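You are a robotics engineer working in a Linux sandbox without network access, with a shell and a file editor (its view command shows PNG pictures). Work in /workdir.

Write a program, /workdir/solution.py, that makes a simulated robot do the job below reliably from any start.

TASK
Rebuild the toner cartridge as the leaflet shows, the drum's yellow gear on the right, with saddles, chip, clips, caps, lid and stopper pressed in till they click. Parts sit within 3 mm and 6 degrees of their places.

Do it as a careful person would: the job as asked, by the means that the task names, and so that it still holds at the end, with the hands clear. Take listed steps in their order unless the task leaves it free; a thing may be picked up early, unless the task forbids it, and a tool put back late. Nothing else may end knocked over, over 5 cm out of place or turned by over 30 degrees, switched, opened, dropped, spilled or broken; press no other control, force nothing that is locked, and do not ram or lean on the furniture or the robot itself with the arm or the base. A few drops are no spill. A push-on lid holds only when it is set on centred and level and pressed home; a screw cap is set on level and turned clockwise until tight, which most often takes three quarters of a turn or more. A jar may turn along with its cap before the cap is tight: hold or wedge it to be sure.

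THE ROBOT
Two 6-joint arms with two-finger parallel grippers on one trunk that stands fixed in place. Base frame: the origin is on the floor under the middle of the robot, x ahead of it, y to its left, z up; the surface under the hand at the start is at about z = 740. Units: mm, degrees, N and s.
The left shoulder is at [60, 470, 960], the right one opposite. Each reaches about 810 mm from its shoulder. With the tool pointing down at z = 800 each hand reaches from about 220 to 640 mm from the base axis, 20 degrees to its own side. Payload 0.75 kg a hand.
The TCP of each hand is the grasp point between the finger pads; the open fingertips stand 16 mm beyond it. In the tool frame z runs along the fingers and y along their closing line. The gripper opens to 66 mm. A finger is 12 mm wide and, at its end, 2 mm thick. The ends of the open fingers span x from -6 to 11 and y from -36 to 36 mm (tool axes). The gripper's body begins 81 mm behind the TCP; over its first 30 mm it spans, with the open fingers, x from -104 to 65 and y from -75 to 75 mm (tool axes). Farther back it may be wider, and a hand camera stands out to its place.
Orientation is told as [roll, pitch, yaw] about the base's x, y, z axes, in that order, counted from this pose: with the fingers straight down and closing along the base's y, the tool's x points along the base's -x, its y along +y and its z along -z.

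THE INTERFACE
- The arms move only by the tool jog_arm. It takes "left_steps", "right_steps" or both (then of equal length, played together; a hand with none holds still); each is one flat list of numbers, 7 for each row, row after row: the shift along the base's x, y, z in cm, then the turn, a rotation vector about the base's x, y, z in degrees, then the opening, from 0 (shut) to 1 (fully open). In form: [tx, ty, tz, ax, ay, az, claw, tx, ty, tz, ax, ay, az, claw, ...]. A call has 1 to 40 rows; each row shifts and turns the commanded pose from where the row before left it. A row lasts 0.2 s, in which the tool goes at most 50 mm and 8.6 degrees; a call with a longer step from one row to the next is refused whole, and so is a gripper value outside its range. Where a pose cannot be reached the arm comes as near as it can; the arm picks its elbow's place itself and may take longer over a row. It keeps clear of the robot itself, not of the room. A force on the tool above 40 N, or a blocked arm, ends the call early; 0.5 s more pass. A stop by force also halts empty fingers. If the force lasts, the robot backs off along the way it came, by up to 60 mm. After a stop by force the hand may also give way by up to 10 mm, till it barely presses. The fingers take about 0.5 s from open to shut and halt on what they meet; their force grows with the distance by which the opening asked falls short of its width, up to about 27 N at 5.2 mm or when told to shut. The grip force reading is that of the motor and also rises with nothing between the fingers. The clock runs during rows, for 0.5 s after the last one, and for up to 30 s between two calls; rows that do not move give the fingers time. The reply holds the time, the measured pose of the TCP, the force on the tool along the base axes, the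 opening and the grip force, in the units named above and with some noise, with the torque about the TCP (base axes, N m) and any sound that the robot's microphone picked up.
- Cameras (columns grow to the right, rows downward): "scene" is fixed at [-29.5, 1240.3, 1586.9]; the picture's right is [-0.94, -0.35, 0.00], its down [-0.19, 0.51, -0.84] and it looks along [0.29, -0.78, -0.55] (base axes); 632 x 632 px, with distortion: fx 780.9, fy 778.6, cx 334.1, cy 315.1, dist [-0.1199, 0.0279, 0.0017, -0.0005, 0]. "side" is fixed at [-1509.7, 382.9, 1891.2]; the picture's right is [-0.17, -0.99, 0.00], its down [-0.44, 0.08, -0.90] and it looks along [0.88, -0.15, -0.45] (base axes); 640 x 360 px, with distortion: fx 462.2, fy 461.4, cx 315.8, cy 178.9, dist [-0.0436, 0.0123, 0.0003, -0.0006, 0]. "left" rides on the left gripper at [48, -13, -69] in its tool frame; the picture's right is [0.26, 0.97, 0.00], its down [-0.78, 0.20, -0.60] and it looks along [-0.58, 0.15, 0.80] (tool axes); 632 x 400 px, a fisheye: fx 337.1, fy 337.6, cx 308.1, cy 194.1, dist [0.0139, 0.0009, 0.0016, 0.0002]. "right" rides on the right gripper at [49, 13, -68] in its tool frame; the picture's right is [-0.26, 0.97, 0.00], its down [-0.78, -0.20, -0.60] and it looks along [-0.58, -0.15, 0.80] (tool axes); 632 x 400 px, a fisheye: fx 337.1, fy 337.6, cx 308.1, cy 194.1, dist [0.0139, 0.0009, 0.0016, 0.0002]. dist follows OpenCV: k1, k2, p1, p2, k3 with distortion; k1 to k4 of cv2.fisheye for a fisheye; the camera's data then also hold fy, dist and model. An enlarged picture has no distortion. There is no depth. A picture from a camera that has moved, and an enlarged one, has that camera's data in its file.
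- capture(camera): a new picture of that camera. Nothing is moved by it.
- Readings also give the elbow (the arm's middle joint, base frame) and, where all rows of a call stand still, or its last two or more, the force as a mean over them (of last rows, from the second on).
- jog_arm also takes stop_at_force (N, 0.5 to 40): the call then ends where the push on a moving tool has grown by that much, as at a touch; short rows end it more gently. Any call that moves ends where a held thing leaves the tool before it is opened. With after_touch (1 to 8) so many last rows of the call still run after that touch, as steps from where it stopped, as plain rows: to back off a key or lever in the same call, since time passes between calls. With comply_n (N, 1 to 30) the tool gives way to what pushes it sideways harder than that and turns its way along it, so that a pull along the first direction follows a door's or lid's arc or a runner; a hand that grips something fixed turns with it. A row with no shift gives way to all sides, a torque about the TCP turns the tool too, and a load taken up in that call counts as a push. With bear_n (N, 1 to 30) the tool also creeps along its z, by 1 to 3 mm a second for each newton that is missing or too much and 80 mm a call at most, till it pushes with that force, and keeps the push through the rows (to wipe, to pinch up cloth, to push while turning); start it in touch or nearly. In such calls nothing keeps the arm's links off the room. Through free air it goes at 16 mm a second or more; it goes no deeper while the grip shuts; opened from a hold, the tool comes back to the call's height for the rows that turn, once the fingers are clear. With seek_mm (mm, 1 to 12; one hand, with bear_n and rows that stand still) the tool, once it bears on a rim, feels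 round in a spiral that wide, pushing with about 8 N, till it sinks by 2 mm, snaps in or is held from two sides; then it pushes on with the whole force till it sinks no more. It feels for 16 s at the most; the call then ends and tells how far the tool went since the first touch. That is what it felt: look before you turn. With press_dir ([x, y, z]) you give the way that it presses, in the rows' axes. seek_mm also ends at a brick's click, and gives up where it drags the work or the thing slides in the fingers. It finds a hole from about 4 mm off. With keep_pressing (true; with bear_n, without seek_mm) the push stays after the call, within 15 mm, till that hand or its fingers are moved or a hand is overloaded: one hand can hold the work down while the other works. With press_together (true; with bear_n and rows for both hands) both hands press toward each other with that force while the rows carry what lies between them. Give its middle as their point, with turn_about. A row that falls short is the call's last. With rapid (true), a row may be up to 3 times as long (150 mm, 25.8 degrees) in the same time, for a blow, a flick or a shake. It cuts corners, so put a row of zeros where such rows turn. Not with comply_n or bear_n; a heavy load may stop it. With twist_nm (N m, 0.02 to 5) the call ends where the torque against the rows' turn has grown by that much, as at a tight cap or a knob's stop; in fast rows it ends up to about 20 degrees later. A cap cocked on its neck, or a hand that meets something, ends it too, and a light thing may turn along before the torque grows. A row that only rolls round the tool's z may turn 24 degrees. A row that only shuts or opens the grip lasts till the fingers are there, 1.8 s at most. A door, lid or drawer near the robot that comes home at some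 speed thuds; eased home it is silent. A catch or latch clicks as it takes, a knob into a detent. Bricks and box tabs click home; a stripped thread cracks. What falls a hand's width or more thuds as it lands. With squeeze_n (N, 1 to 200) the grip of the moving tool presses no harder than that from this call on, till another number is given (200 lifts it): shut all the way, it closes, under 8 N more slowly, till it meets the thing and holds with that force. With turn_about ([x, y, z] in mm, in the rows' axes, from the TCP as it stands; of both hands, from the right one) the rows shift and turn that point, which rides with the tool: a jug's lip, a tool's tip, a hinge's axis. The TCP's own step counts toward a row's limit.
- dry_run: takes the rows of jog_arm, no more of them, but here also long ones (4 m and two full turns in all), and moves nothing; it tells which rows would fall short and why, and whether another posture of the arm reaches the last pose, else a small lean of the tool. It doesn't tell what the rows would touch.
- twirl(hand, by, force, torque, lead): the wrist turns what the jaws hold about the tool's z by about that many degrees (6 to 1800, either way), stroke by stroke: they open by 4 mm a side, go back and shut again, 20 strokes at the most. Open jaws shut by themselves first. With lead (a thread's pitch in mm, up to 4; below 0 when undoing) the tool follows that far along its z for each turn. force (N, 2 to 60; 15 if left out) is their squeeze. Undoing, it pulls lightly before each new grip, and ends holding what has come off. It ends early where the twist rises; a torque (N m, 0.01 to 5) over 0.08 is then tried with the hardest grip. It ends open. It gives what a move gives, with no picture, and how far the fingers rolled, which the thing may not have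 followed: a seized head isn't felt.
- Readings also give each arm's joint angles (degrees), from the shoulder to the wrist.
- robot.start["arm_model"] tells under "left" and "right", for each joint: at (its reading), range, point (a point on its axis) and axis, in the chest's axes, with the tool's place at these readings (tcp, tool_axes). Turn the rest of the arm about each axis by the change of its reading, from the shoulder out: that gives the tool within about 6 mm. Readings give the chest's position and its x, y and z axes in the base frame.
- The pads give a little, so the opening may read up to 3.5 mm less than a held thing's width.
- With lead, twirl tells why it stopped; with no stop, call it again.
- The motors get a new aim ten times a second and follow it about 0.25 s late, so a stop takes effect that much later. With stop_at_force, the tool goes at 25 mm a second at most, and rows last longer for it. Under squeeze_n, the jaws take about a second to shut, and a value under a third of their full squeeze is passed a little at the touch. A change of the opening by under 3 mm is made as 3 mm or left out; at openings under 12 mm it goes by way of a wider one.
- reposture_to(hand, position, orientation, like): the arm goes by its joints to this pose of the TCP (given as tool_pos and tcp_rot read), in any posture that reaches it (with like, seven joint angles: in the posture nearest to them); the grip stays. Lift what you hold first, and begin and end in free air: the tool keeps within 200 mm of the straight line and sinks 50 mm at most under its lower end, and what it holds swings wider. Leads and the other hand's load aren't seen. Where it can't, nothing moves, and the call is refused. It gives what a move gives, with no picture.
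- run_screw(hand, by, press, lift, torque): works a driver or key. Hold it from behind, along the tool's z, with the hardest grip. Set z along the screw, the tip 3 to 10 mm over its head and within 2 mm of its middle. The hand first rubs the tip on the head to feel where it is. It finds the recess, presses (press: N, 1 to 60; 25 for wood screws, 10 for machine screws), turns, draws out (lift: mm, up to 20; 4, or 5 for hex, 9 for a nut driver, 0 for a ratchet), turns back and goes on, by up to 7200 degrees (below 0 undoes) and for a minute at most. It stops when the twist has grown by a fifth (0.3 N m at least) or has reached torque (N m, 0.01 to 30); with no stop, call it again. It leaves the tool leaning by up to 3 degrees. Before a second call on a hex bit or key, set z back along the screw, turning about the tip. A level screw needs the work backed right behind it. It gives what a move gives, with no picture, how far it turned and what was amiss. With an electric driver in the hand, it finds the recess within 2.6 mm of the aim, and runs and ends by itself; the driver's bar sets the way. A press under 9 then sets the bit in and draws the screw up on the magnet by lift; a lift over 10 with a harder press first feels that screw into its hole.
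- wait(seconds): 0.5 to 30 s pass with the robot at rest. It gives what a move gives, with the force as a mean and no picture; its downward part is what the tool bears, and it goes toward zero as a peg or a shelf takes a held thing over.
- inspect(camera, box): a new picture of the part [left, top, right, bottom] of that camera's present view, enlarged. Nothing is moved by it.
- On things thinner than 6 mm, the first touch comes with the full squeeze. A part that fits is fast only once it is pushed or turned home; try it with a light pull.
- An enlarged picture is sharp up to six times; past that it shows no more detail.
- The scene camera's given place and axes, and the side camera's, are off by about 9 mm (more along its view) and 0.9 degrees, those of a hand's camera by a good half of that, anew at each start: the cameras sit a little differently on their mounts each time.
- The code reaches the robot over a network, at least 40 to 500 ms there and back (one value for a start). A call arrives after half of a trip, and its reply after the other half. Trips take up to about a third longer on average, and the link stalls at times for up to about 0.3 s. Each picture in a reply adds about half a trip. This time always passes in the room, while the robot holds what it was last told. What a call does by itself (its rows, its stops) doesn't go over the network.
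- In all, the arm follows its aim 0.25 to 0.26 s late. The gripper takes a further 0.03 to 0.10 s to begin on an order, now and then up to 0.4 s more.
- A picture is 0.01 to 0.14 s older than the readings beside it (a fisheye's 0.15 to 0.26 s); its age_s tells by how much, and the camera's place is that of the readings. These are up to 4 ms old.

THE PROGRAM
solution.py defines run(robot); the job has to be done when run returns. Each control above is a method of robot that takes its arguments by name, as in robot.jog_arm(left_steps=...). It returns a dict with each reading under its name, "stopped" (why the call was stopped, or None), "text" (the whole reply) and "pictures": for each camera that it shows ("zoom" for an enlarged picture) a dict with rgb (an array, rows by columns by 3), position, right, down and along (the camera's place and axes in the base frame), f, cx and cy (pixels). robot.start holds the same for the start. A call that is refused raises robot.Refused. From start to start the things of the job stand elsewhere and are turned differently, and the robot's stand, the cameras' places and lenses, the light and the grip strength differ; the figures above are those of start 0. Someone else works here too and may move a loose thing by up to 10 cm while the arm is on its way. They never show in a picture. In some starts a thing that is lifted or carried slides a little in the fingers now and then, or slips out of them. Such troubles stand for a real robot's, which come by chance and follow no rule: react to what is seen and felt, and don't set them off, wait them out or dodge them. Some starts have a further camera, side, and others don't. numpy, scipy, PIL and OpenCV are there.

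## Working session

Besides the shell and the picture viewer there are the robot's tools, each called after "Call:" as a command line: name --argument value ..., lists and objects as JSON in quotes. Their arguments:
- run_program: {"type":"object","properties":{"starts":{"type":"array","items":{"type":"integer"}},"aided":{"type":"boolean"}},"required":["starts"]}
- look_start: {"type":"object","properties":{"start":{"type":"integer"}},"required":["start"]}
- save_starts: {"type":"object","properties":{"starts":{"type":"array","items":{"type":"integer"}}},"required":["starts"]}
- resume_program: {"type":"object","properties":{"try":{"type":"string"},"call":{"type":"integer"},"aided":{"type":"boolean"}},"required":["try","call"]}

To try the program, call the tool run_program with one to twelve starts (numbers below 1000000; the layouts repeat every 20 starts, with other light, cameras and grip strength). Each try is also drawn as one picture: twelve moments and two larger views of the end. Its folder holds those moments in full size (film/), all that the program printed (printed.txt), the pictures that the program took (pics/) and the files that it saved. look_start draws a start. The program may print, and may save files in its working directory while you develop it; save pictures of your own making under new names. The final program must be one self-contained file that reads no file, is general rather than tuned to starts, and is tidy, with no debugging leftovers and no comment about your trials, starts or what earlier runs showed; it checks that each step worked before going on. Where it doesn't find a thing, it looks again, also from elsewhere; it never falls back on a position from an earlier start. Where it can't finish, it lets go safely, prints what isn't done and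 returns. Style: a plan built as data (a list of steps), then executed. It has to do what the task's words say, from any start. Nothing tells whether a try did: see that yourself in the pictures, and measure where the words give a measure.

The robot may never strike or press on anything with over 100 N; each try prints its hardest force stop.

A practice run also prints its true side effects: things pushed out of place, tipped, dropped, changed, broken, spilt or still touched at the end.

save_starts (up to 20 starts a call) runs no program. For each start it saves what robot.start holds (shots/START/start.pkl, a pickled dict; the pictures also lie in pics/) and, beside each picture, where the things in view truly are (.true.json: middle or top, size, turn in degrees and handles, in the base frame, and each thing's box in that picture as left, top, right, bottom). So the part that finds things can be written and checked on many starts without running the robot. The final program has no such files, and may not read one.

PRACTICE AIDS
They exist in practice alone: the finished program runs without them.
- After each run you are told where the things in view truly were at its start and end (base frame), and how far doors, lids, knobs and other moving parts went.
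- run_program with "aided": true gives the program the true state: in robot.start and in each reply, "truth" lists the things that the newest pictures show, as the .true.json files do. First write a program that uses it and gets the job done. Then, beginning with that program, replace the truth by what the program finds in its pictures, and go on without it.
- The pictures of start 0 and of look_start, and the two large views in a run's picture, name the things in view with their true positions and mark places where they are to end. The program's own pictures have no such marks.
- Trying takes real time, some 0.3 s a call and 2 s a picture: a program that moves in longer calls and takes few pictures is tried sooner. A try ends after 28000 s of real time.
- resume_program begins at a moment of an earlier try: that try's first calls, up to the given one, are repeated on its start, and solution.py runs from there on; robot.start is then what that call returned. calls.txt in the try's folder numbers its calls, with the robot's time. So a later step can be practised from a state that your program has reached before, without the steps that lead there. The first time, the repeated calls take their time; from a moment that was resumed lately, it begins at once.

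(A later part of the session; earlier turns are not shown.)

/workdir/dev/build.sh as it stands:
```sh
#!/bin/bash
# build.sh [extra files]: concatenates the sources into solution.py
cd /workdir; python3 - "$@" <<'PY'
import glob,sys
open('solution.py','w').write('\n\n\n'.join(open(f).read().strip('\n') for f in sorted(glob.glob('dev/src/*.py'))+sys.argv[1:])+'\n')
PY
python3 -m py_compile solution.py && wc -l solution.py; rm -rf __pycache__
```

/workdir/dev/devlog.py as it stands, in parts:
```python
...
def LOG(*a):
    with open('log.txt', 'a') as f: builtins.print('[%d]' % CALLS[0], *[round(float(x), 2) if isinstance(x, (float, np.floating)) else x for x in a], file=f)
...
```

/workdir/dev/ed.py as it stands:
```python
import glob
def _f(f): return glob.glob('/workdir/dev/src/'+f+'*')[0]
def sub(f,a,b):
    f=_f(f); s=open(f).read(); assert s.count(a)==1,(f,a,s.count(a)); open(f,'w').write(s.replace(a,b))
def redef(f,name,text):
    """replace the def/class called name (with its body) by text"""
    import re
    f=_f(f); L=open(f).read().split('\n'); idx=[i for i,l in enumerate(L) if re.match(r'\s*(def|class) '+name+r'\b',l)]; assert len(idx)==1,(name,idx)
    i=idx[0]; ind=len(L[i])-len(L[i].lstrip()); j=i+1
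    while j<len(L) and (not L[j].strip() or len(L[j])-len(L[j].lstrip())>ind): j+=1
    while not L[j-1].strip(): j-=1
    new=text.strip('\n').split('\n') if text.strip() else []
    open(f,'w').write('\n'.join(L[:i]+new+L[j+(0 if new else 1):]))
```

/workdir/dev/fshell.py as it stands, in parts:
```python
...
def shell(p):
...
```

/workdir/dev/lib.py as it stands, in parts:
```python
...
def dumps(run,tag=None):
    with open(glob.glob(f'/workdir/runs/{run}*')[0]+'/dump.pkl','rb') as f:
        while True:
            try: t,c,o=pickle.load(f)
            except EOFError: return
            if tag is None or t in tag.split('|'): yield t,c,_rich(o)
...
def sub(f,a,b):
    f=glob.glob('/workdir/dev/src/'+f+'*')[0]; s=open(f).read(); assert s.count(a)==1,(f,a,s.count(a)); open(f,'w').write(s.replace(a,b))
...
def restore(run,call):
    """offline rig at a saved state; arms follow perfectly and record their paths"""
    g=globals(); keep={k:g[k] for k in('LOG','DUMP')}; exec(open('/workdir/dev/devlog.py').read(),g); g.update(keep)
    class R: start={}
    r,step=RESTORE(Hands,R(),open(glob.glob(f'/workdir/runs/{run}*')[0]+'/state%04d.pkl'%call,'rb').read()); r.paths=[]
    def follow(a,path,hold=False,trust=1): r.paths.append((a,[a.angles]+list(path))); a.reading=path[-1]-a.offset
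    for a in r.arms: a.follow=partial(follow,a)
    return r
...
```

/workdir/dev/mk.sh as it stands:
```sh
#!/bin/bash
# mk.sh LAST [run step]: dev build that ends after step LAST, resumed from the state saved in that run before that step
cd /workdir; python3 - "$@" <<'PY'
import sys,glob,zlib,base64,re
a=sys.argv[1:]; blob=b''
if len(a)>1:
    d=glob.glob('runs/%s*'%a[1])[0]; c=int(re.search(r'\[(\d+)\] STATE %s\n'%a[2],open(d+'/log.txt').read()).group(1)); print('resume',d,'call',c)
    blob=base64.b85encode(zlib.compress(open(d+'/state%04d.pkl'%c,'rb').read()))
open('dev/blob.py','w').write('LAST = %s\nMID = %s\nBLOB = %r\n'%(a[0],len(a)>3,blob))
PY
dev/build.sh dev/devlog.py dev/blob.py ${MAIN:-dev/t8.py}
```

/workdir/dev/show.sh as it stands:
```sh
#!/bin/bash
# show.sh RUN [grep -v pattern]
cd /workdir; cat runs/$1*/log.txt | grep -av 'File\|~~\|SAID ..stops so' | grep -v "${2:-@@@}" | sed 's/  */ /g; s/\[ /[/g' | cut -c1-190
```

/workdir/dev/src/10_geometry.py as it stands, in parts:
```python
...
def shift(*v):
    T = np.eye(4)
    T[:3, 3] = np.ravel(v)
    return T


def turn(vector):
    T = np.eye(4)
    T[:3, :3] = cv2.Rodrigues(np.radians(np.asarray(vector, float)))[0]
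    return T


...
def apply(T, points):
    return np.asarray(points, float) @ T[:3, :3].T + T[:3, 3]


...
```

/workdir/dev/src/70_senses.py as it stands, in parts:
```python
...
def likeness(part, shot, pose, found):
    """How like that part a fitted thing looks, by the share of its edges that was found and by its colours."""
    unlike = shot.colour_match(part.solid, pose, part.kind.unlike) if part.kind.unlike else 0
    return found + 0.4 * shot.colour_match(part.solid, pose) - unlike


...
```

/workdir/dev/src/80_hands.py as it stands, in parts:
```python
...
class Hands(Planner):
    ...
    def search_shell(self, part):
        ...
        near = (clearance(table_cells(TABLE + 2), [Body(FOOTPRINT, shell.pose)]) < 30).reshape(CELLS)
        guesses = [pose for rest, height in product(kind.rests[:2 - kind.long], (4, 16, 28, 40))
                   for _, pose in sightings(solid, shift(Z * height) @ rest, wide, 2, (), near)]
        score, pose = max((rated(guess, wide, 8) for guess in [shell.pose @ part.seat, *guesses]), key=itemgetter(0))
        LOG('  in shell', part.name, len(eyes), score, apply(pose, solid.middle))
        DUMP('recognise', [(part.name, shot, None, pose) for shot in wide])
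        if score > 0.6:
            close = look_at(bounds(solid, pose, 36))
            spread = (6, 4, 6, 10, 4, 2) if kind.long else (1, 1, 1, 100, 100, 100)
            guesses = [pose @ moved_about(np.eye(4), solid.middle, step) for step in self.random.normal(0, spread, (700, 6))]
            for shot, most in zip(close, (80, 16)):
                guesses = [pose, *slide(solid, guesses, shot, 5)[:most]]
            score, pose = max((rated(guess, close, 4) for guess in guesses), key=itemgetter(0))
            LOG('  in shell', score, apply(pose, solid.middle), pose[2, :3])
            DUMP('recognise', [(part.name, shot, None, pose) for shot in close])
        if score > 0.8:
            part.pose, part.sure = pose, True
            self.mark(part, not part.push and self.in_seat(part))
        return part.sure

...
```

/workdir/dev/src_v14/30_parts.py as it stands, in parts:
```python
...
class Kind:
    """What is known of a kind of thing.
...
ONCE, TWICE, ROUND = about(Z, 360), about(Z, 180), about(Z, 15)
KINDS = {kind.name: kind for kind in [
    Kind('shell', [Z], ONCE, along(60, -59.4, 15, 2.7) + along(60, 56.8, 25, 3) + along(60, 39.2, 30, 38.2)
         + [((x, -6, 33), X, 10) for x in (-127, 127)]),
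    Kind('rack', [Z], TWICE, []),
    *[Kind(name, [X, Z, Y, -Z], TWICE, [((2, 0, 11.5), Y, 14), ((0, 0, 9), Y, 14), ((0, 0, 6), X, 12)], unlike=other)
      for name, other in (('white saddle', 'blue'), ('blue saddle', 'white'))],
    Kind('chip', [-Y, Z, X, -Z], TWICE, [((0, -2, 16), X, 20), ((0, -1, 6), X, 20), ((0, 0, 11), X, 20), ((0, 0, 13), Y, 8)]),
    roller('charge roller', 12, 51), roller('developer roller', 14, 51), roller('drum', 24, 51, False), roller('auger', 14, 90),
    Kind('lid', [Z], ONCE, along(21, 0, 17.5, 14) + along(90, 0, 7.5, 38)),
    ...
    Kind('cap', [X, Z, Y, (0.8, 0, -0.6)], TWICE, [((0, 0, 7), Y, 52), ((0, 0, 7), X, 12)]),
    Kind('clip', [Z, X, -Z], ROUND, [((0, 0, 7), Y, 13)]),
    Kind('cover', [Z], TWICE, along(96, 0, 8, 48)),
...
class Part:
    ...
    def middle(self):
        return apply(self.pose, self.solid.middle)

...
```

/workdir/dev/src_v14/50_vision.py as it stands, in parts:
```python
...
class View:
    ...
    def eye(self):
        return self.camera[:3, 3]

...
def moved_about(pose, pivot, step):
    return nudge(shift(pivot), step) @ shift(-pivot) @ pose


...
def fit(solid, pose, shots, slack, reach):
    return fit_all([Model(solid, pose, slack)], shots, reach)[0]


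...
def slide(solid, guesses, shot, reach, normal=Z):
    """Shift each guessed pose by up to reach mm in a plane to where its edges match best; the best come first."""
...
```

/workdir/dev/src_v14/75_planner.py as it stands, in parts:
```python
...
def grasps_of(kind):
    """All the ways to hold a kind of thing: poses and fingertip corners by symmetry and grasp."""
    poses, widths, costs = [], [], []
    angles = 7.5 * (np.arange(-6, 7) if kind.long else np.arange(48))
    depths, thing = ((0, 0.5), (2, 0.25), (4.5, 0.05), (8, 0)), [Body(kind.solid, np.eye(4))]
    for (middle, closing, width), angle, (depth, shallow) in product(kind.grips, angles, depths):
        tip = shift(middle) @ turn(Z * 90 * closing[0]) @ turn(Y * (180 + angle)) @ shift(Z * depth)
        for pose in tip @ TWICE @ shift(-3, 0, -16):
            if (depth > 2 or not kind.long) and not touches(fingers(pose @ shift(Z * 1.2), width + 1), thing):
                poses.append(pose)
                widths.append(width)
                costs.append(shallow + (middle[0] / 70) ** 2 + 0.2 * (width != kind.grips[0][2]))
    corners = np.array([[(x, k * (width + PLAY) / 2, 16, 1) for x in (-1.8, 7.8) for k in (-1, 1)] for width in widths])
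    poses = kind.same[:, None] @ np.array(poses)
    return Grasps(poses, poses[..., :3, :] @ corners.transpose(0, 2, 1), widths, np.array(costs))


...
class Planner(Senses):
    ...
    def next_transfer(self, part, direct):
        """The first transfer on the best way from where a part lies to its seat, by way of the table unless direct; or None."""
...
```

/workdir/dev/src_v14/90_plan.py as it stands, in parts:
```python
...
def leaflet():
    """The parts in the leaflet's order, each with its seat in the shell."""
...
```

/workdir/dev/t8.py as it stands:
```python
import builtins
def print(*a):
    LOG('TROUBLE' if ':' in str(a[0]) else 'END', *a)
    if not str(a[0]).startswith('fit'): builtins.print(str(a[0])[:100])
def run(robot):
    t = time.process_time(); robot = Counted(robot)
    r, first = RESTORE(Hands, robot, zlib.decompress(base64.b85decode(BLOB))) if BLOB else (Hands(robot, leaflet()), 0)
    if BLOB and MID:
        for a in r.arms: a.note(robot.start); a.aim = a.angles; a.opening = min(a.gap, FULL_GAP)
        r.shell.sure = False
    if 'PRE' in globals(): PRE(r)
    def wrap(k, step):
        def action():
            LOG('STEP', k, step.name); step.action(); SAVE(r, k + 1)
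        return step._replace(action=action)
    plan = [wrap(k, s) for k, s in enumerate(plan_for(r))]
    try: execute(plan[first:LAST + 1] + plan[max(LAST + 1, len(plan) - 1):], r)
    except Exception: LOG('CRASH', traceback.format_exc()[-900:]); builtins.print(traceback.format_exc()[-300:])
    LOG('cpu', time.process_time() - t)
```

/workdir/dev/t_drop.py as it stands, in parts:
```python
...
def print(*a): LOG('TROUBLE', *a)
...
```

```bash
cd /workdir; cat dev/src/60_rig.py; sed -n 1,206p dev/src/40_arm.py
```

```text
# ---------------------------------------------------------------- moving about and looking

FURNITURE = _, PLATFORM, _ = [Body(Solid([piece], 200), np.eye(4)) for piece in (
    box(150, 1000, -1000, 1000, 600, TABLE), box(-400, 168, -700, 700, 600, 840), box(765, 1000, -1000, 1000, 600, 1000))]
UNKNOWN = Body(Solid([prism(1, -400, 400, [(560, TABLE), (800, TABLE), (800, 990), (620, 990)]),
                      box(100, 800, -700, 700, TABLE, TABLE + 42)], 200), np.eye(4))
FOOTPRINT = Solid([box(-132, 132, -61, 58.5, 0, 47), box(-86, -54, -77, -61, 0, 47)], 20)
DOWN = turn(Y * 180)
SHOULDER, ELBOW = np.eye(6)[1:3]
DETOURS = (0, 0), (6, 6), (0, 12), (12, 0), (12, 12), (22, 22), (35, 0), (35, 35)


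def grid_over(middle, half_x, half_y):
    return middle + np.array([(x * half_x, y * half_y, 0) for x in (-1, 0, 1) for y in (-1, 0, 1)])


def bounds(solid, pose, margin=0.0):
    return apply(pose, list(product(*zip(solid.low - margin, solid.high + margin))))


class Rig:
    """Both arms among the things on the table."""

    def __init__(self, robot, parts):
        self.robot, self.sounds = robot, []
        self.arms = [Arm(robot, hand, self.sounds) for hand in ('left', 'right')]
        self.arms[0].twin, self.arms[1].twin = self.arms[::-1]
        self.shell, self.parts = Part('shell'), parts
        self.rack, self.background = Part('rack'), [UNKNOWN]
        self.edge = self.covered = self.place = None
        self.random = np.random.default_rng(0)

    def latched(self, part=None):
        """Whether the fitted parts that click, and this one, have all been heard to, and none to come out since."""
        due = sum(other.push > 0 and (other.fitted or other is part) for other in self.parts)
        return self.sounds.count('snap') - self.sounds.count('pop') >= due

    def things(self, but=()):
        """The bodies of all that has been found, held things too. What is fitted counts as part of the shell."""
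        for arm in self.arms:
            if arm.held:
                arm.held.pose = arm.tool @ inv(arm.grasp)
        return [p.body for p in [self.shell, self.rack, *self.parts] if p.pose is not None and not p.fitted and p not in but]

    def obstacles(self, but=()):
        return FURNITURE + self.background + self.things(but)

    def clear(self, arm, path, margin, obstacles, gap):
        """Whether the arm, with what it holds, keeps that far from the obstacles and its twin along a path of joint angles."""
        other = arm.twin
        around = obstacles + [b._replace(margin=b.margin + 25) for b in other.bodies(other.angles, other.gap)]
        for q in path[::4] + path:
            links, load = arm.bodies(q, gap), arm.load(q)
            if touches(load, links[3:]) or touches(links + load, around, margin):
                return False
        return True

    def route(self, arm, goal):
        """A path of joint angles through free air to a tool pose, or None. It may rise at first and fall at last, by the
        shoulder alone or drawn in by the elbow, past what is already close at that end. If it can, it stays high."""
        def not_close_at(q):
            return [body for body in around if not touches(arm.bodies(q, arm.gap) + arm.load(q), [body], 7)]

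        def free(path, obstacles, floor):
            beyond = [q for q in path if np.abs(q - start).max() > 2.5]
            return min(map(arm.lowest, path)) > floor and self.clear(arm, beyond, 7, obstacles, max(arm.gap, arm.opening))

        start, end, around = arm.angles, arm.solve(goal), self.obstacles([arm.held])
        first, last = not_close_at(start), not_close_at(end)
        floors = min(arm.lowest(start) - 5, arm.lowest(end) - 5, TABLE + 80), TABLE
        for floor, joints, (rise, fall) in product(floors, (SHOULDER, SHOULDER - ELBOW), DETOURS):
            up, over = start - joints * rise, end - joints * fall
            legs = [(a, b, near) for a, b, near in ((start, up, first), (up, over, around), (over, end, last)) if (a != b).any()]
            in_range = min(up[1], over[1]) > LOWEST[1] - 5 and max(up[2], over[2]) < HIGHEST[2] + 5
            if in_range and all(free(arm.sweep(a, b, 18), near, floor) for a, b, near in legs):
                LOG('      fits route', floor, joints[2], rise, fall)
                return [q for a, b, _ in legs for q in arm.sweep(a, b, 20 if arm.held else 32)] or [end]

    def travel(self, arm, goal):
        path = self.route(arm, goal)
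        if path is None and not self.parked(arm.twin):
            self.park(arm.twin)
            path = self.route(arm, goal)
        if path is None:
            raise Trouble('there is no free way for the %s arm' % arm.hand)
        arm.follow(path)

    def look_from(self, arm, goal):
        """Take an empty hand to a viewpoint, and its fingers out of the view."""
        self.travel(arm, goal)
        if arm.opening < FULL_GAP:
            arm.grip(FULL_GAP)

    def parking(self, arm):
        return shift(300, -450 * arm.side, 960) @ DOWN

    def parked(self, arm):
        return np.linalg.norm(step_between(arm.tool, self.parking(arm))) < 40

    def park(self, arm):
        if not self.parked(arm):
            up, goal = arm.angles - SHOULDER * 15, self.parking(arm)
            arm.follow(self.route(arm, goal) or arm.sweep(arm.angles, up) + arm.sweep(up, arm.solve(goal)))

    def screens(self, arm, tool, gap, but):
        """What may stand in the view of an arm's camera."""
        other = arm.twin
        others = [b._replace(margin=b.margin * 1.5 + 1) for b in other.bodies(other.angles, other.gap)]
        return fingers(tool, gap, 0.25 if arm.held else 1.5) + others + [b._replace(margin=0.7) for b in self.things(but)]

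    def shoot(self, arm, points=None, but=()):
        """A picture from an arm's camera, enlarged to take in the points if there are any; but: what is looked at."""
        camera = arm.tool @ arm.mount
        if points is None:
            reply = self.robot.capture(camera=arm.hand)
        else:
            size = np.array(arm.lens['rgb'].shape[1::-1])
            uv = np.clip(pixels(arm.lens, apply(inv(camera), points)), 0, size)
            least = max(105, 60 * arm.lens['f'] / np.linalg.norm(np.mean(points, 0) - camera[:3, 3]))
            half = np.minimum(max(np.ptp(uv, axis=0).max(), least), size) / 2
            middle = np.clip((uv.min(0) + uv.max(0)) / 2, half, size - half)
            frame = [int(v) for v in (*(middle - half), *(middle + half))]
            reply = self.robot.inspect(camera=arm.hand, box=frame)
        self.sounds += clicks_in(reply)
        return Shot(reply['pictures'][arm.hand if points is None else 'zoom'], camera, self.screens(arm, arm.tool, arm.gap, but))

    def close_ups(self, arm, part):
        """Shots that show a part large: each end in view of a long one, all of a small one in that hand."""
        if not part.kind.long:
            return [self.shoot(arm, bounds(part.solid, part.pose, 8))] if arm.held else []
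        return [self.shoot(arm, grid_over(end, 25, 25)) for end in apply(part.pose, part.ends)
                if self.share_seen(arm, arm.tool, arm.gap, end[None], [part, self.shell])]

    def viewpoints(self, arm, target, distances, leans):
        """Tool poses within reach whose camera has the target in front of it, with their strain."""
        ray = apply(arm.mount @ turn(X * 11), Z) - arm.mount[:3, 3]
        spins = about(Z, 20) @ turn(X * 180) @ upright(ray) @ shift(-arm.mount[:3, 3])
        poses = np.concatenate([shift(target) @ turn(Z * side) @ turn(Y * lean) @ shift(Z * distance) @ spins
                                for distance in distances for lean in leans for side in range(0, 360, 30 if lean else 360)])
        strain = arm.strain(poses)
        return poses[strain < np.inf], strain[strain < np.inf]

    def share_seen(self, arm, tool, gap, points, but):
        return View(arm.lens, tool @ arm.mount, self.screens(arm, tool, gap, but)).sees(points).mean()

    def face(self, arms, points, distances, leans, but=(), dislike=None, enough=0.95):
        """Bring one of the arms to where its camera sees the points; returns that arm, or None."""
        target, options = points.mean(0), []
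        for arm in arms:
            poses, cost = self.viewpoints(arm, target, distances, leans)
            cost += np.abs(arm.solve(poses) - arm.angles) @ [1, 1, 1, 1, 1, 0.5] / 400
            cost += dislike(arm, poses) if dislike else 0
            options += [(c, arm, pose) for c, pose in zip(cost, poses)]
        options.sort(key=itemgetter(0))
        for need in (enough, 0.75 * enough, 0.4 * enough):
            for _, arm, pose in options[:1000]:
                if (self.share_seen(arm, pose, FULL_GAP, points, but) >= need
                        and self.clear(arm, [arm.solve(pose)], 25, self.obstacles(), FULL_GAP)):
                    self.look_from(arm, pose)
                    return arm

# ---------------------------------------------------------------- the arms

UPPER_ARM, FOREARM, HAND = np.hypot(300, 60), 300.0, 199.75
CRANK = np.degrees(np.arctan2(60, 300))
LOWEST = np.array([-120, -95, 30, -150, 15, -165])
HIGHEST = np.array([120, 66, 170, 150, 118, 165])
SAG = np.array([0, -1.5, -0.3, 0, -0.15, 0])
STICTION = np.array([0.22, 0.68, 0.28, 0.08, 0.05, 0.2])
STIFFNESS = np.array([43, 265, 227, 78, 37, 10.4])
FULL_GAP = 66.0
STILL = [np.zeros(6)]

FINGER_SECTIONS = [rectangle(-1.8, 7.8, 0, 1.6, 16),
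                   np.array([(-16.5, 4.3, -28), (17.5, 4.3, -28), (17.5, 19.5, -28), (-11.5, 19.5, -28)]),
                   rectangle(-24, 25, 6.3, 26, -46), rectangle(-24, 27, 7.5, 28, -58), rectangle(-18, 24, 7.5, 22, -68)]
FINGER = Solid([Piece(a, b) for a, b in zip(FINGER_SECTIONS, FINGER_SECTIONS[1:])], 1.5)
PALM = Solid([box(-18, 24, -74, 74, -98, -68), box(42, 65, -25, 25, -95, -70), box(-28, 28, -28, 28, -200, -98),
              prism(1, -22, 22, [(-98.5, -95.7), (-60.5, -113.5), (-20, -110), (-20, -134), (-70, -134), (-108, -116.5)])], 4)
UPPER_LINK = Solid([box(-45, 45, -45, 45, 60, UPPER_ARM + 35)], 10)
FORE_LINK = Solid([box(-30, FOREARM + 30, -35, 35, -30, 30)], 10)


class FingerEdges:
    """The edges of both fingers that show in the hand's own camera."""
    CORNERS = np.array([(15.7, 16.1, -20.2), (7.9, 1.58, 16.2), (7.8, 0.18, 15.95), (-1.65, -0.08, 15.2), (-13.5, 3.1, -19.8)])
    middle, radius = np.array([3, 0, 8.0]), 10.0

    def __init__(self, gap):
        rows = np.array([np.r_[a + (b - a) * s + Y * gap / 2, unit(b - a)] for a, b in zip(self.CORNERS, self.CORNERS[1:])
                         for s in spaced(np.linalg.norm(b - a), 0.5)])
        self.rows = np.r_[rows, rows * [1, -1, 1, 1, -1, 1]]

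    def outline(self, eye, most):
        return np.split(thinned(self.rows, most), 2, 1)


def fingers(tool, gap, margin=0.0):
    return [Body(FINGER, tool @ np.diag([1, k, 1, 1]) @ shift(Y * gap / 2), margin) for k in (1, -1)]


def clicks_in(reply):
    """A catch snaps as it takes and pops as it lets go."""
    return re.findall(r'\b(?:snap|pop)\b', reply['text'])


class Arm:
    """One arm. Joint angles are true ones (readings plus offset) unless they are named otherwise."""

    def __init__(self, robot, hand, sounds):
        self.robot, self.hand, self.sounds = robot, hand, sounds
        self.side = 1.0 if hand == 'right' else -1.0
        self.shoulder = np.array([60, -470 * self.side, 960.0])
        self.mount = shift(47.8, 12.67 * self.side, -69.45) @ turn(Z * (90 + 14.9 * self.side)) @ turn(X * -36.67)
        self.seen_mount = self.mount
        self.offset = np.zeros(6)
        self.opening = FULL_GAP
        self.lens = robot.start['pictures'][hand]
        self.twin = self.held = self.grasp = None
        self.note(robot.start)
        self.aim = self.angles

    def note(self, reply):
        tool = np.eye(4)
        tool[:3, :3] = Rotation.from_euler('xyz', reply[self.hand + '_tcp_rot'], degrees=True).as_matrix() * [-1, 1, -1]
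        tool[:3, 3] = reply[self.hand + '_tool_pos']
        self.reading = self.solve(tool)
        self.gap = reply[self.hand + '_finger_gap']
        self.reply = reply

    @property
    def angles(self):
        return self.reading + self.offset

    @property
    def tool(self):
        return self.forward(self.angles)

    def frames(self, q):
        """The poses of the upper arm at the shoulder, the forearm at the elbow, the wrist and the tool."""
        upper = shift(self.shoulder) @ turn(Z * self.side * q[0]) @ turn(Y * (q[1] + CRANK))
        fore = upper @ shift(0, 0, UPPER_ARM) @ turn(Y * (q[2] - CRANK - 90))
        wrist = fore @ shift(FOREARM, 0, 0) @ turn(X * self.side * q[3]) @ turn(Y * q[4]) @ turn(X * self.side * q[5])
        return upper, fore, wrist, wrist @ shift(HAND, 0, 0) @ turn(Y * 90)

    def forward(self, q):
        return self.frames(q)[3]

    def bodies(self, q, gap):
        upper, fore, _, tool = self.frames(q)
        return fingers(tool, gap) + [Body(PALM, tool, 4), Body(FORE_LINK, fore, 10), Body(UPPER_LINK, upper, 10)]

    def load(self, q):
        """The body of what the hand holds, in a list."""
        return [Body(self.held.solid, self.forward(q) @ inv(self.grasp))] if self.held else []

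    def lowest(self, q):
        return min(solid.bottom(pose) for solid, pose, _ in self.bodies(q, self.gap) + self.load(q))

    def solve(self, T):
        """Joint angles for one tool pose or a stack of them; the elbow is straight where it is too far."""
        x, z = T[..., :3, 0], T[..., :3, 2]
        w = T[..., :3, 3] - HAND * z - self.shoulder
        d = np.minimum(np.linalg.norm(w, axis=-1), UPPER_ARM + FOREARM - 1e-6)
        swing = np.arctan2(w[..., 1], w[..., 0])
        inner = np.arccos(np.clip((UPPER_ARM ** 2 + d * d - FOREARM ** 2) / (2 * UPPER_ARM * d), -1, 1))
        lift = np.arctan2(np.hypot(w[..., 0], w[..., 1]), w[..., 2]) - inner
        bend = np.arccos(np.clip((d * d - UPPER_ARM ** 2 - FOREARM ** 2) / (2 * UPPER_ARM * FOREARM), -1, 1))
        fore = np.stack([np.sin(lift + bend) * np.cos(swing), np.sin(lift + bend) * np.sin(swing),
                         np.cos(lift + bend)], -1)
        across = np.stack([-np.sin(swing), np.cos(swing), 0 * swing], -1)
        roll = np.arctan2((z * across).sum(-1), -(z * np.cross(fore, across)).sum(-1))
        pitch = np.arccos(np.clip((z * fore).sum(-1), -1, 1))
        spin = np.arctan2((fore * np.cross(z, x)).sum(-1), -(fore * x).sum(-1))
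        q = np.degrees(np.stack([swing, lift, bend, roll, pitch, spin], -1))
        return q * [self.side, 1, 1, self.side, 1, self.side] + [0, -CRANK, CRANK, 0, 0, 0]

    def strain(self, T):
        """How awkward tool poses are for this arm; infinite where they cannot be reached."""
        q = self.solve(T)
        room = np.minimum(q - LOWEST, HIGHEST - q)
        cost = (np.maximum(1 - room / [20, 10, 30, 40, 20, 20], 0) ** 2).sum(-1) + (q[..., 3] / 120) ** 2
        return np.where(room.min(-1) >= 0, cost, np.inf)

    def jacobian(self, point):
        """The step of a point that rides with the tool for a degree of each joint, as columns."""
        local = inv(self.tool) @ shift(point)
        return np.array([step_between(shift(point), self.forward(self.angles + 0.01 * e) @ local) for e in np.eye(6)]).T * 100

    def yielding(self, point, force):
        """How far each joint's command must lie beyond it for that point to push with that force."""
        return np.degrees(np.degrees(force @ self.jacobian(point)[:3] / 1000) / STIFFNESS)

    def line(self, start, goal, pace=12.0):
        """Joint angles along a straight line that starts and ends gently; pace in mm a row."""
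        step = step_between(start, goal)
        length = max(np.linalg.norm(step[:3]), np.linalg.norm(step[3:]) * 5)
        return [self.solve(nudge(start, step * s)) for s in eased(length / pace)]

    def sweep(self, start, goal, pace=30.0):
        """Joint angles that change evenly, starting and ending gently."""
        d = np.abs(goal - start)
        length = max(10 * np.hypot(d[0], d[1] + d[2] / 2) + 4 * (d[3] + d[4]), 5 * np.hypot(d[1:5].sum(), d[0] + d[5]))
        return [start + (goal - start) * s for s in eased(length / pace)]

    def follow(self, path, hold=False, trust=1.0):
        """Play joint angles. Each joint is led by as much as it sticks, and let go of at the end unless it is to hold.
        By what the joints then miss their goal, with so much trust, their commands were off."""
        at, way, aims = self.angles, np.zeros(6), []
        for q in path:
            moving = np.abs(q - at) > 0.03
            at, way = np.where(moving, q, at), np.where(moving, np.sign(q - at), way)
            aims.append(at + way * STICTION)
        self.command(aims + [aims[-1]] * 2 + ([] if hold else [aims[-1], at]))
        self.aim = self.aim + trust * (self.angles - at)

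    def advance(self, step):
        """Go on by a step the way that the joints already pull. Only rows that do not turn are followed finely."""
        change = self.solve(shift(step) @ self.tool) - self.angles
        count = max(1, round(np.linalg.norm(step) / 2))
        self.command([self.aim + change * k / count for k in range(1, count + 1)] + [self.aim + change] * 2, turning=False)

    def approach(self, goal, way, points, within):
        """Come up to a goal along a way, again and again till the points, given in the tool's frame, are on course."""
        start = shift(-way * 7) @ goal
        for attempt in range(12):
            self.follow(self.line(self.tool, start, 6) + self.line(start, goal, 3), hold=True, trust=0.6 if attempt else 1.0)
            miss = np.linalg.norm(np.cross(apply(self.tool, points) - apply(goal, points), way), axis=1).max()
            if miss < within * (1 + attempt / 10):
                break
        LOG('    approach', attempt + 1, miss)

    def relax(self):
        self.command([self.angles] * 2)

    def grip(self, opening):
        self.opening = opening
        self.play(STILL * 3)

    def command(self, aims, turning=True):
        """Take the joints' commands through these angles."""
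        poses = [self.forward(q - self.offset + SAG) for q in [self.aim, *aims]]
        rows, self.aim = [], aims[-1]
        for a, b in zip(poses, poses[1:]):
            step = step_between(a, b) * np.repeat([1, turning], 3)
            count = int(max(np.linalg.norm(step[:3]) / 48, np.linalg.norm(step[3:]) / 8.3)) + 1
            rows += [step / count] * count
        self.play(rows)

    def play(self, rows):
        """Send rows (mm and degrees)."""
        claw = float(np.clip(self.opening / FULL_GAP, 0, 1))
        for k in range(0, len(rows), 40):
            flat = [float(v) for row in rows[k:k + 40] for v in (*row[:3] / 10, *row[3:], claw)]
            self.note(self.robot.jog_arm(**{self.hand + '_steps': flat}))
            self.twin.note(self.reply)
            self.sounds += clicks_in(self.reply)
            if self.reply['stopped']:
                self.aim = self.angles
                raise Trouble('the %s arm was stopped: %s' % (self.hand, self.reply['stopped']))


def eased(rows):
    count = int(rows * 1.5) + 2
    return (1 - np.cos(np.pi * np.arange(1, count + 1) / count)) / 2
```

```bash
cd /workdir; export OMP_NUM_THREADS=1 OPENBLAS_NUM_THREADS=1; cp -r dev/src dev/src_v15; cat > /tmp/e.py <<'E'
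exec(open('/workdir/dev/ed.py').read())
sub('75',"tip = shift(middle) @ turn(Z * 90 * closing[0]) @ turn(Y * (180 + angle)) @ shift(Z * depth)","tip = shift(middle) @ turn(90 * closing[::-1] * (1, 0, 1)) @ turn(Y * (180 + angle)) @ shift(Z * depth)")
sub('75',"costs.append(shallow + (middle[0] / 70) ** 2 + 0.2 * (width != kind.grips[0][2]))","costs.append(shallow + (middle[0] / 70) ** 2 + 0.2 * (width != kind.grips[0][2]) + 2 * closing[2])")
sub('30',"""    *[Kind(name, [X, Z, Y, -Z], TWICE, [((2, 0, 11.5), Y, 14), ((0, 0, 9), Y, 14), ((0, 0, 6), X, 12)], unlike=other)
      for name, other in (('white saddle', 'blue'), ('blue saddle', 'white'))],
    Kind('chip', [-Y, Z, X, -Z], TWICE, [((0, -2, 16), X, 20), ((0, -1, 6), X, 20), ((0, 0, 11), X, 20), ((0, 0, 13), Y, 8)]),
""","""    *[Kind(name, [X, Z, Y, -Z], TWICE, [((2, 0, 11.5), Y, 14), ((0, 0, 9), Y, 14), ((0, 0, 6), X, 12), ((0, 5, 7.5), Z, 15)],
           unlike=other) for name, other in (('white saddle', 'blue'), ('blue saddle', 'white'))],
    Kind('chip', [-Y, Z, X, -Z], TWICE,
         [((0, -2, 16), X, 20), ((0, -1, 6), X, 20), ((0, 0, 11), X, 20), ((0, 0, 13), Y, 8), ((0, 0, 11), Z, 22)]),
""")
sub('30',"Kind('clip', [Z, X, -Z], ROUND, [((0, 0, 7), Y, 13)]),","Kind('clip', [Z, X, -Z], ROUND, [((0, 0, 7), Y, 13), ((0, 0, 6.5), Z, 13)]),")
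E
python3 /tmp/e.py; cat > /tmp/t.py <<'E'
exec(open('/workdir/dev/lib.py').read())
r=restore('063_start140',412)
d=[o for t,c,o in dumps('065_start140','recognise') if c==424][0]
p=r.parts[1]; p.pose=d[0][3]; p.sure=True
print(p.pose, r.shell.pose)
for n in ('white saddle','chip','clip'): print(n,len(grasps_of(KINDS[n]).widths))
t=time.time(); print(r.next_transfer(p,True)); print(time.time()-t)
E
python3 /tmp/t.py
```

```text
[[ -0.99   0.01   0.12 412.51]
 [  0.12   0.01   0.99 104.22]
 [  0.01   1.    -0.01 750.94]
 [  0.     0.     0.     1.  ]] [[  0.01   1.     0.   406.41]
 [ -1.     0.01   0.    31.41]
 [  0.     0.     1.   740.  ]
 [  0.     0.     0.     1.  ]]
white saddle 1536
chip 1920
clip 768
plan white saddle 14.67 L(412,104,up1)7°w15=2.5 L(391,192,up1)8°w15=2.3 L(391,192,up1)53°w12=2.5 L(278,150,up2)38°w12=1.0 L(278,150,up2)30°w14=0.9 L(378,138,up2)30°w14=2.4
Transfer(arm=<__main__.Arm object at 0x7f14fedd5940>, grasp=array([[-0.99, -0.  , -0.13,  4.02],
       [ 0.13, -0.  , -0.99, 12.54],
       [ 0.  , -1.  ,  0.  ,  7.5 ],
       [ 0.  ,  0.  ,  0.  ,  1.  ]]), width=15, start=array([[ -0.99,   0.01,   0.12, 412.51],
       [  0.12,   0.01,   0.99, 104.22],
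       [  0.01,   1.  ,  -0.01, 750.94],
       [  0.  ,   0.  ,   0.  ,   1.  ]]), end=array([[ -0.38,  -0.  ,   0.92, 391.07],
       [  0.92,  -0.  ,   0.38, 192.13],
       [  0.  ,   1.  ,   0.  , 747.  ],
       [  0.  ,   0.  ,   0.  ,   1.  ]]), final=False)
27.334933280944824
```

```bash
cd /workdir; dev/mk.sh 3 063_start140 3
```

```text
resume runs/063_start140 call 412
2284 solution.py
```

Call:
resume_program --try "runs/063_start140" --call 412

```text
start 140: the program ran to its end; ended at 2004 s after 111 calls; force stops 0; side effects: none; picture: runs/066_start140/film.png
truly, at the start (base frame, mm): cartridge shell middle [531.0, 76.0, 763.0], turned -92.0 degrees; charge roller middle [326.0, 401.0, 762.0], turned -108.0 degrees; toner auger middle [375.0, 385.0, 763.0], turned -108.0 degrees; developer roller middle [425.0, 369.0, 763.0], turned -108.0 degrees; imaging drum middle [577.0, 350.0, 752.0], turned 63.0 degrees; drum wiper middle [333.0, -227.0, 746.0], turned 117.0 degrees; drum cover middle [602.0, -261.0, 745.0], turned 91.0 degrees; white roller saddle middle [333.0, 179.0, 746.0], turned -5.0 degrees; wiper clip middle [405.0, 7.0, 746.0], turned -111.0 degrees; bearing cap middle [306.0, 88.0, 746.0], turned 177.0 degrees; blue roller saddle middle [407.0, 72.0, 746.0], turned -114.0 degrees; wiper clip middle [271.0, -43.0, 746.0], turned -69.0 degrees; bearing cap middle [294.0, 15.0, 746.0], turned -168.0 degrees; counter chip middle [406.0, 145.0, 744.0], turned 63.0 degrees; hopper lid middle [494.0, -241.0, 750.0], turned -86.0 degrees; hopper stopper middle [363.0, 7.0, 750.0], turned 155.0 degrees
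truly, at the end (base frame, mm): cartridge shell middle [396.0, 30.0, 763.0], turned -90.0 degrees; charge roller middle [326.0, 401.0, 762.0], turned -108.0 degrees; toner auger middle [375.0, 385.0, 763.0], turned -108.0 degrees; developer roller middle [425.0, 369.0, 763.0], turned -108.0 degrees; imaging drum middle [577.0, 350.0, 752.0], turned 63.0 degrees; drum wiper middle [333.0, -227.0, 746.0], turned 117.0 degrees; drum cover middle [602.0, -261.0, 745.0], turned 91.0 degrees; white roller saddle middle [377.0, 138.0, 751.0], turned -90.0 degrees; wiper clip middle [351.0, -150.0, 746.0], turned 31.0 degrees; bearing cap middle [335.0, 212.0, 750.0], turned -90.0 degrees; blue roller saddle middle [277.0, 226.0, 747.0], turned -46.0 degrees; wiper clip middle [271.0, -43.0, 746.0], turned -69.0 degrees; bearing cap middle [294.0, 15.0, 746.0], turned -168.0 degrees; counter chip middle [337.0, 100.0, 755.0], turned 90.0 degrees; hopper lid middle [502.0, -257.0, 750.0], turned 90.0 degrees; hopper stopper middle [428.0, -150.0, 750.0], turned 134.0 degrees
The cartridge is rebuilt.
```

```bash
cd /workdir; cat dev/sh.sh; W=150 dev/sh.sh 066_start140 412 600 | grep -a 'plan\|TROUBLE\|take\|gripped\|in shell\|pressed\|recognise\|END'; dev/mk.sh 6 063_start141 6
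```

```text
#!/bin/bash
# sh.sh RUN LO HI
cd /workdir; dev/show.sh $1 'matches\|fits\|solved\|calib\|workplace' | awk -F'[][]' -v a=$2 -v b=$3 '$2>=a && $2<=b' | cut -c1-${W:-150}
[422] in shell white saddle 2 0.77 [413.98 113.83 751.76]
[424] in shell 0.94 [413.26 112.49 750.87] [0.01 1. -0.01]
[424] plan white saddle 15.55 L(412,105,up1)7°w15=2.3 L(270,90,up1)8°w15=2.4 L(270,90,up1)45°w12=2.0 L(518,45,up2)45°w12=1.8 L(518,45,up2)38°w14=1.0 L
[429] take white saddle left 27 [0.14 -1.14 -0.44 -0.07 0.03 -0.35]
[432] gripped 13.7 15 [-0.08 0.33 0.31 0.09 0.03 -0.15]
[443] plan white saddle 9.18 L(270,91,up1)45°w12=1.9 L(278,150,up2)45°w12=1.8 L(278,150,up2)38°w14=1.0 L(378,139,up2)38°w14=3.0
[447] TROUBLE fit the white saddle: the white saddle is not where it was
[456] recognise white saddle 1.09 0.26 [278.19 88.09 747. ] [-0. 1. 0.] -93
[456] plan white saddle 11.4 L(285,87,up1)8°w12=0.3 L(270,90,up1)7°w12=0.3 L(270,90,up1)45°w12=1.9 L(278,150,up2)45°w12=1.8 L(278,150,up2)38°w14=1.0 L
[459] take white saddle left 24 [-0.02 -0.47 -0.2 0.1 0.09 0.1 ]
[463] gripped 11.2 12 [-0.52 -1.67 0.21 -0.21 -0.02 0.24]
[474] plan white saddle 10.21 L(270,89,up1)45°w12=2.9 L(278,150,up2)45°w12=1.8 L(278,150,up2)38°w14=1.0 L(378,138,up2)38°w14=3.1
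[477] take white saddle left 24 [-0.59 -0.64 -0.14 0.06 -0.06 -0.97]
[481] gripped 11.2 12 [-1.01 -0.85 -0.91 0.12 -0.05 -0.05]
[491] plan white saddle 3.97 L(276,151,up2)38°w14=0.9 L(378,138,up2)38°w14=3.1
[494] take white saddle left 26 [-0.44 0.94 0.25 -0.05 0.04 0.56]
[498] gripped 13.2 14 [0.12 1.07 0.28 -0.1 0.13 0.27]
[513] pressed True [0.92 0.64 -0.42 0.92 0.64 -0.42]
[523] END The cartridge is rebuilt.
resume runs/063_start141 call 487
2284 solution.py
```

Call:
resume_program --try "runs/063_start141" --call 487

```text
start 141: the program ran to its end; ended at 2408 s after 152 calls; force stops 0; side effects: none; picture: runs/067_start141/film.png
truly, at the start (base frame, mm): cartridge shell middle [498.0, -10.0, 763.0], turned -89.0 degrees; charge roller middle [386.0, 292.0, 762.0], turned -82.0 degrees; toner auger middle [438.0, 299.0, 763.0], turned -82.0 degrees; developer roller middle [490.0, 306.0, 763.0], turned -82.0 degrees; imaging drum middle [541.0, 313.0, 768.0], turned -82.0 degrees; drum wiper middle [330.0, -389.0, 746.0], turned -79.0 degrees; drum cover middle [593.0, -388.0, 745.0], turned -127.0 degrees; white roller saddle middle [337.0, 136.0, 746.0], turned 143.0 degrees; wiper clip middle [398.0, -5.0, 746.0], turned -85.0 degrees; bearing cap middle [215.0, 45.0, 746.0], turned 151.0 degrees; blue roller saddle middle [305.0, -8.0, 746.0], turned 21.0 degrees; wiper clip middle [233.0, -78.0, 746.0], turned 23.0 degrees; bearing cap middle [319.0, -149.0, 746.0], turned -71.0 degrees; counter chip middle [359.0, 77.0, 744.0], turned 129.0 degrees; hopper lid middle [410.0, -310.0, 750.0], turned -90.0 degrees; hopper stopper middle [387.0, -133.0, 750.0], turned 106.0 degrees
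truly, at the end (base frame, mm): cartridge shell middle [400.0, -13.0, 763.0], turned -91.0 degrees; charge roller middle [381.0, -12.0, 756.0], turned 89.0 degrees; toner auger middle [438.0, 299.0, 763.0], turned -82.0 degrees; developer roller middle [414.0, -13.0, 767.0], turned 89.0 degrees; imaging drum middle [541.0, 313.0, 768.0], turned -82.0 degrees; drum wiper middle [330.0, -389.0, 746.0], turned -79.0 degrees; drum cover middle [593.0, -388.0, 745.0], turned -127.0 degrees; white roller saddle middle [382.0, 95.0, 751.0], turned -91.0 degrees; wiper clip middle [303.0, -62.0, 746.0], turned -87.0 degrees; bearing cap middle [215.0, 45.0, 746.0], turned 151.0 degrees; blue roller saddle middle [380.0, -121.0, 751.0], turned 89.0 degrees; wiper clip middle [233.0, -78.0, 746.0], turned 23.0 degrees; bearing cap middle [302.0, -121.0, 746.0], turned 0.0 degrees; counter chip middle [341.0, 58.0, 755.0], turned 89.0 degrees; hopper lid middle [410.0, -310.0, 750.0], turned -90.0 degrees; hopper stopper middle [331.0, -198.0, 750.0], turned 103.0 degrees
The cartridge is rebuilt.
```

```bash
cd /workdir; W=150 dev/sh.sh 067_start141 412 2000 | grep -a 'plan\|TROUBLE\|take\|gripped\|in shell\|pressed\|recognise\|END\|CRASH' | head -40
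```

```text
[496] in shell developer roller 2 0.76 [438.19 -29.22 780.69]
[498] in shell 0.77 [438.03 -28.6 781.1 ] [-0.01 0.01 1. ]
[500] recognise developer roller 0.35 0.35 [440.8 -24.54 790. ] [-0. 0. 1.] 83
[521] recognise developer roller 0.09 0.09 [732.82 -165.87 747. ] [0. 0. 1.] 104
[524] recognise developer roller 0.28 0.28 [687.88 89.5 747. ] [0. -0. 1.] 107
[526] recognise developer roller 0.12 0.12 [744.01 -110.4 747. ] [-0. 0. 1.] 120
[528] recognise developer roller 0.28 0.28 [696.44 -22.52 747.01] [-0. 0. 1.] 115
[530] recognise developer roller 0.23 0.23 [699.18 84.26 763. ] [-0. 0. 1.] -64
[533] recognise developer roller 0.27 0.27 [711.05 73.32 763. ] [0. 0. 1.] 84
[574] recognise developer roller 0.33 0.33 [686.64 86.77 747.01] [-0. 0. 1.] 110
[583] in shell developer roller 2 0.66 [445.29 -30.2 774.07]
[585] in shell 1.05 [448.59 -30.73 765.87] [0.12 -0.3 0.95]
[585] plan developer roller 3.96 R(448,-30,up2)23°w14=2.9 R(417,-10,up2)25°w14=1.1
[590] take developer roller right 17.5 [-0.29 0.73 0.89 0.02 0. 0.22]
[597] gripped 12.9 14 [0.77 0.62 0.56 0.33 0. -0.03]
[639] END The cartridge is rebuilt.
```

```bash
cd /workdir; export OMP_NUM_THREADS=1 OPENBLAS_NUM_THREADS=1; python3 dev/vd.py 067_start141 recognise 495 499; cp dev/m.png dev/m1.png; cat > /tmp/t.py <<'E'
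exec(open('/workdir/dev/lib.py').read())
d=[o for t,c,o in dumps('067_start141','recognise') if c==498][0]
w=[o for t,c,o in dumps('067_start141','recognise') if c==496][0]
part=leaflet()[4]; solid=part.solid
close=[x[1] for x in d]; pose0=w[0][3]
def rated(pose, shots, reach):
    for within in (reach, 2.5):
        pose, found = fit(solid, pose, shots, (6, 6, 8, 10, 10, 10), within)
    return np.mean([likeness(part, shot, pose, found) for shot in shots]), pose
for spread in ((6,4,6,10,4,2),(6,7,10,10,5,2),(4,8,12,0,5,3)):
  for seed in range(4):
    rng=np.random.default_rng(seed); pose=pose0; t=time.time()
    guesses = [pose @ moved_about(np.eye(4), solid.middle, step) for step in rng.normal(0, spread, (700, 6))]
    for shot, most in zip(close, (80, 16)):
        guesses = [pose, *slide(solid, guesses, shot, 5)[:most]]
    s,p=max((rated(g, close, 4) for g in guesses), key=itemgetter(0))
    print(spread,round(s,2),apply(p,solid.middle),p[:3,0],round(time.time()-t,1))
E
python3 /tmp/t.py; sed -n '/^def slide/,/^def /p' dev/src/50_vision.py
```

```text
(6, 4, 6, 10, 4, 2) 0.77 [438.03 -28.6  781.1 ] [ 0.01 -1.   -0.01] 3.6
(6, 4, 6, 10, 4, 2) 0.77 [438.03 -28.6  781.1 ] [ 0.01 -1.   -0.01] 2.7
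(6, 4, 6, 10, 4, 2) 0.77 [438.03 -28.6  781.1 ] [ 0.01 -1.   -0.01] 3.0
(6, 4, 6, 10, 4, 2) 0.79 [443.39 -29.38 773.16] [-0.03 -1.    0.05] 3.0
(6, 7, 10, 10, 5, 2) 0.77 [438.03 -28.6  781.1 ] [ 0.01 -1.   -0.01] 2.9
(6, 7, 10, 10, 5, 2) 0.93 [456.57 -31.63 754.79] [-0.01 -1.    0.03] 2.9
(6, 7, 10, 10, 5, 2) 0.99 [448.89 -31.02 765.5 ] [-0.08 -0.99  0.12] 3.0
(6, 7, 10, 10, 5, 2) 0.77 [438.03 -28.6  781.1 ] [ 0.01 -1.   -0.01] 2.9
(4, 8, 12, 0, 5, 3) 0.92 [456.58 -31.63 754.8 ] [-0.01 -1.    0.03] 2.8
(4, 8, 12, 0, 5, 3) 1.01 [448.8  -31.   765.41] [-0.08 -0.99  0.12] 2.9
(4, 8, 12, 0, 5, 3) 0.98 [448.96 -31.01 765.55] [-0.08 -0.99  0.12] 2.9
(4, 8, 12, 0, 5, 3) 0.8 [453.54 -31.6  753.6 ] [-0.04 -1.    0.02] 2.7
def slide(solid, guesses, shot, reach, normal=Z):
    """Shift each guessed pose by up to reach mm in a plane to where its edges match best; the best come first."""
    shown, _ = shot.edges(solid, guesses[0], 100)
    scale = min(shot.scale(apply(guesses[0], shown.mean(0) if len(shown) else solid.middle)), 30)
    step = max(2, round(scale * (2.0 if solid.radius > 50 else 0.8)))
    span = int(np.ceil(reach * scale / step))
    maps = shot.edge_maps(step)
    windows = np.lib.stride_tricks.sliding_window_view(
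        np.pad(maps, ((0, 0), (span, span), (span, span)), constant_values=0.15), (2 * span + 1,) * 2, (1, 2))
    results = []
    for pose in guesses:
        points, along = shot.edges(solid, pose, 150 + int(solid.radius))
        if len(points) >= 20:
            uv, normals = shot.place(points, along, pose)
            facing = np.round(np.arctan2(normals[:, 1], normals[:, 0]) / (np.pi / 8)).astype(int) % 8
            u, v = np.minimum(uv // step, np.array(maps.shape[:0:-1]) - 1).astype(int).T
            match = windows[facing, v, u].mean(0)
            wanted = (np.array(np.unravel_index(match.argmax(), match.shape))[::-1] - span) * step
            centre = apply(pose, points.mean(0))
            pull = (shot.project(centre + np.eye(3)) - shot.project(centre)).T
            results.append((match.max(), shift(np.linalg.solve(np.r_[pull, [normal]], np.r_[wanted, 0])) @ pose))
    return [pose for _, pose in sorted(results, key=lambda result: -result[0])]


CELL, CORNER, CELLS = 2.5, np.array([150, -600.0]), (256, 480)


def table_cells(height):
```

View /workdir/dev/m1.png

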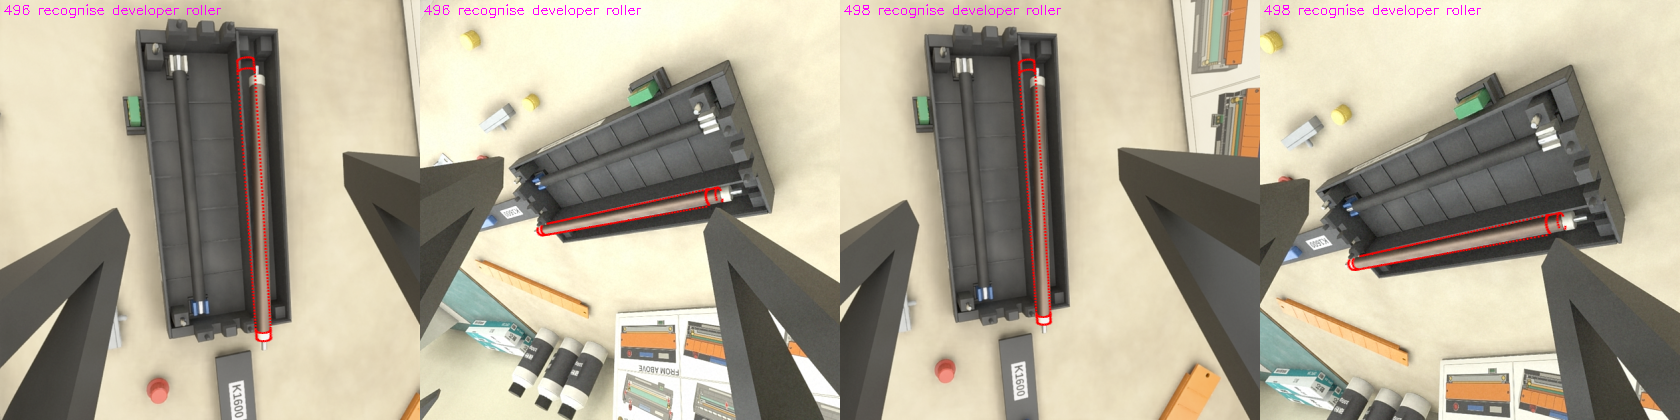

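```bash
cd /workdir; export OMP_NUM_THREADS=1 OPENBLAS_NUM_THREADS=1; cat > /tmp/e.py <<'E'
exec(open('/workdir/dev/ed.py').read())
sub('80',"""            spread = (6, 4, 6, 10, 4, 2) if kind.long else (1, 1, 1, 100, 100, 100)
            guesses = [pose @ moved_about(np.eye(4), solid.middle, step) for step in self.random.normal(0, spread, (700, 6))]
            for shot, most in zip(close, (80, 16)):
                guesses = [pose, *slide(solid, guesses, shot, 5)[:most]]
            score, pose = max((rated(guess, close, 4) for guess in guesses), key=itemgetter(0))
            LOG('  in shell', score, apply(pose, solid.middle), pose[2, :3])
""","""            spread = (5, 7, 10, 10, 5, 3) if kind.long else (1, 1, 1, 100, 100, 100)
            for steps in self.random.normal(0, spread, (3, 700, 6)):
                guesses = [pose @ moved_about(np.eye(4), solid.middle, step) for step in steps]
                for shot, most in zip(close, (80, 16)):
                    guesses = [pose, *slide(solid, guesses, shot, 5)[:most]]
                score, pose = max((rated(guess, close, 4) for guess in guesses), key=itemgetter(0))
                LOG('  in shell', score, apply(pose, solid.middle), pose[2, :3])
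""")
E
python3 /tmp/e.py; dev/mk.sh 7 063_start153 7
```

```text
resume runs/063_start153 call 489
2285 solution.py
```

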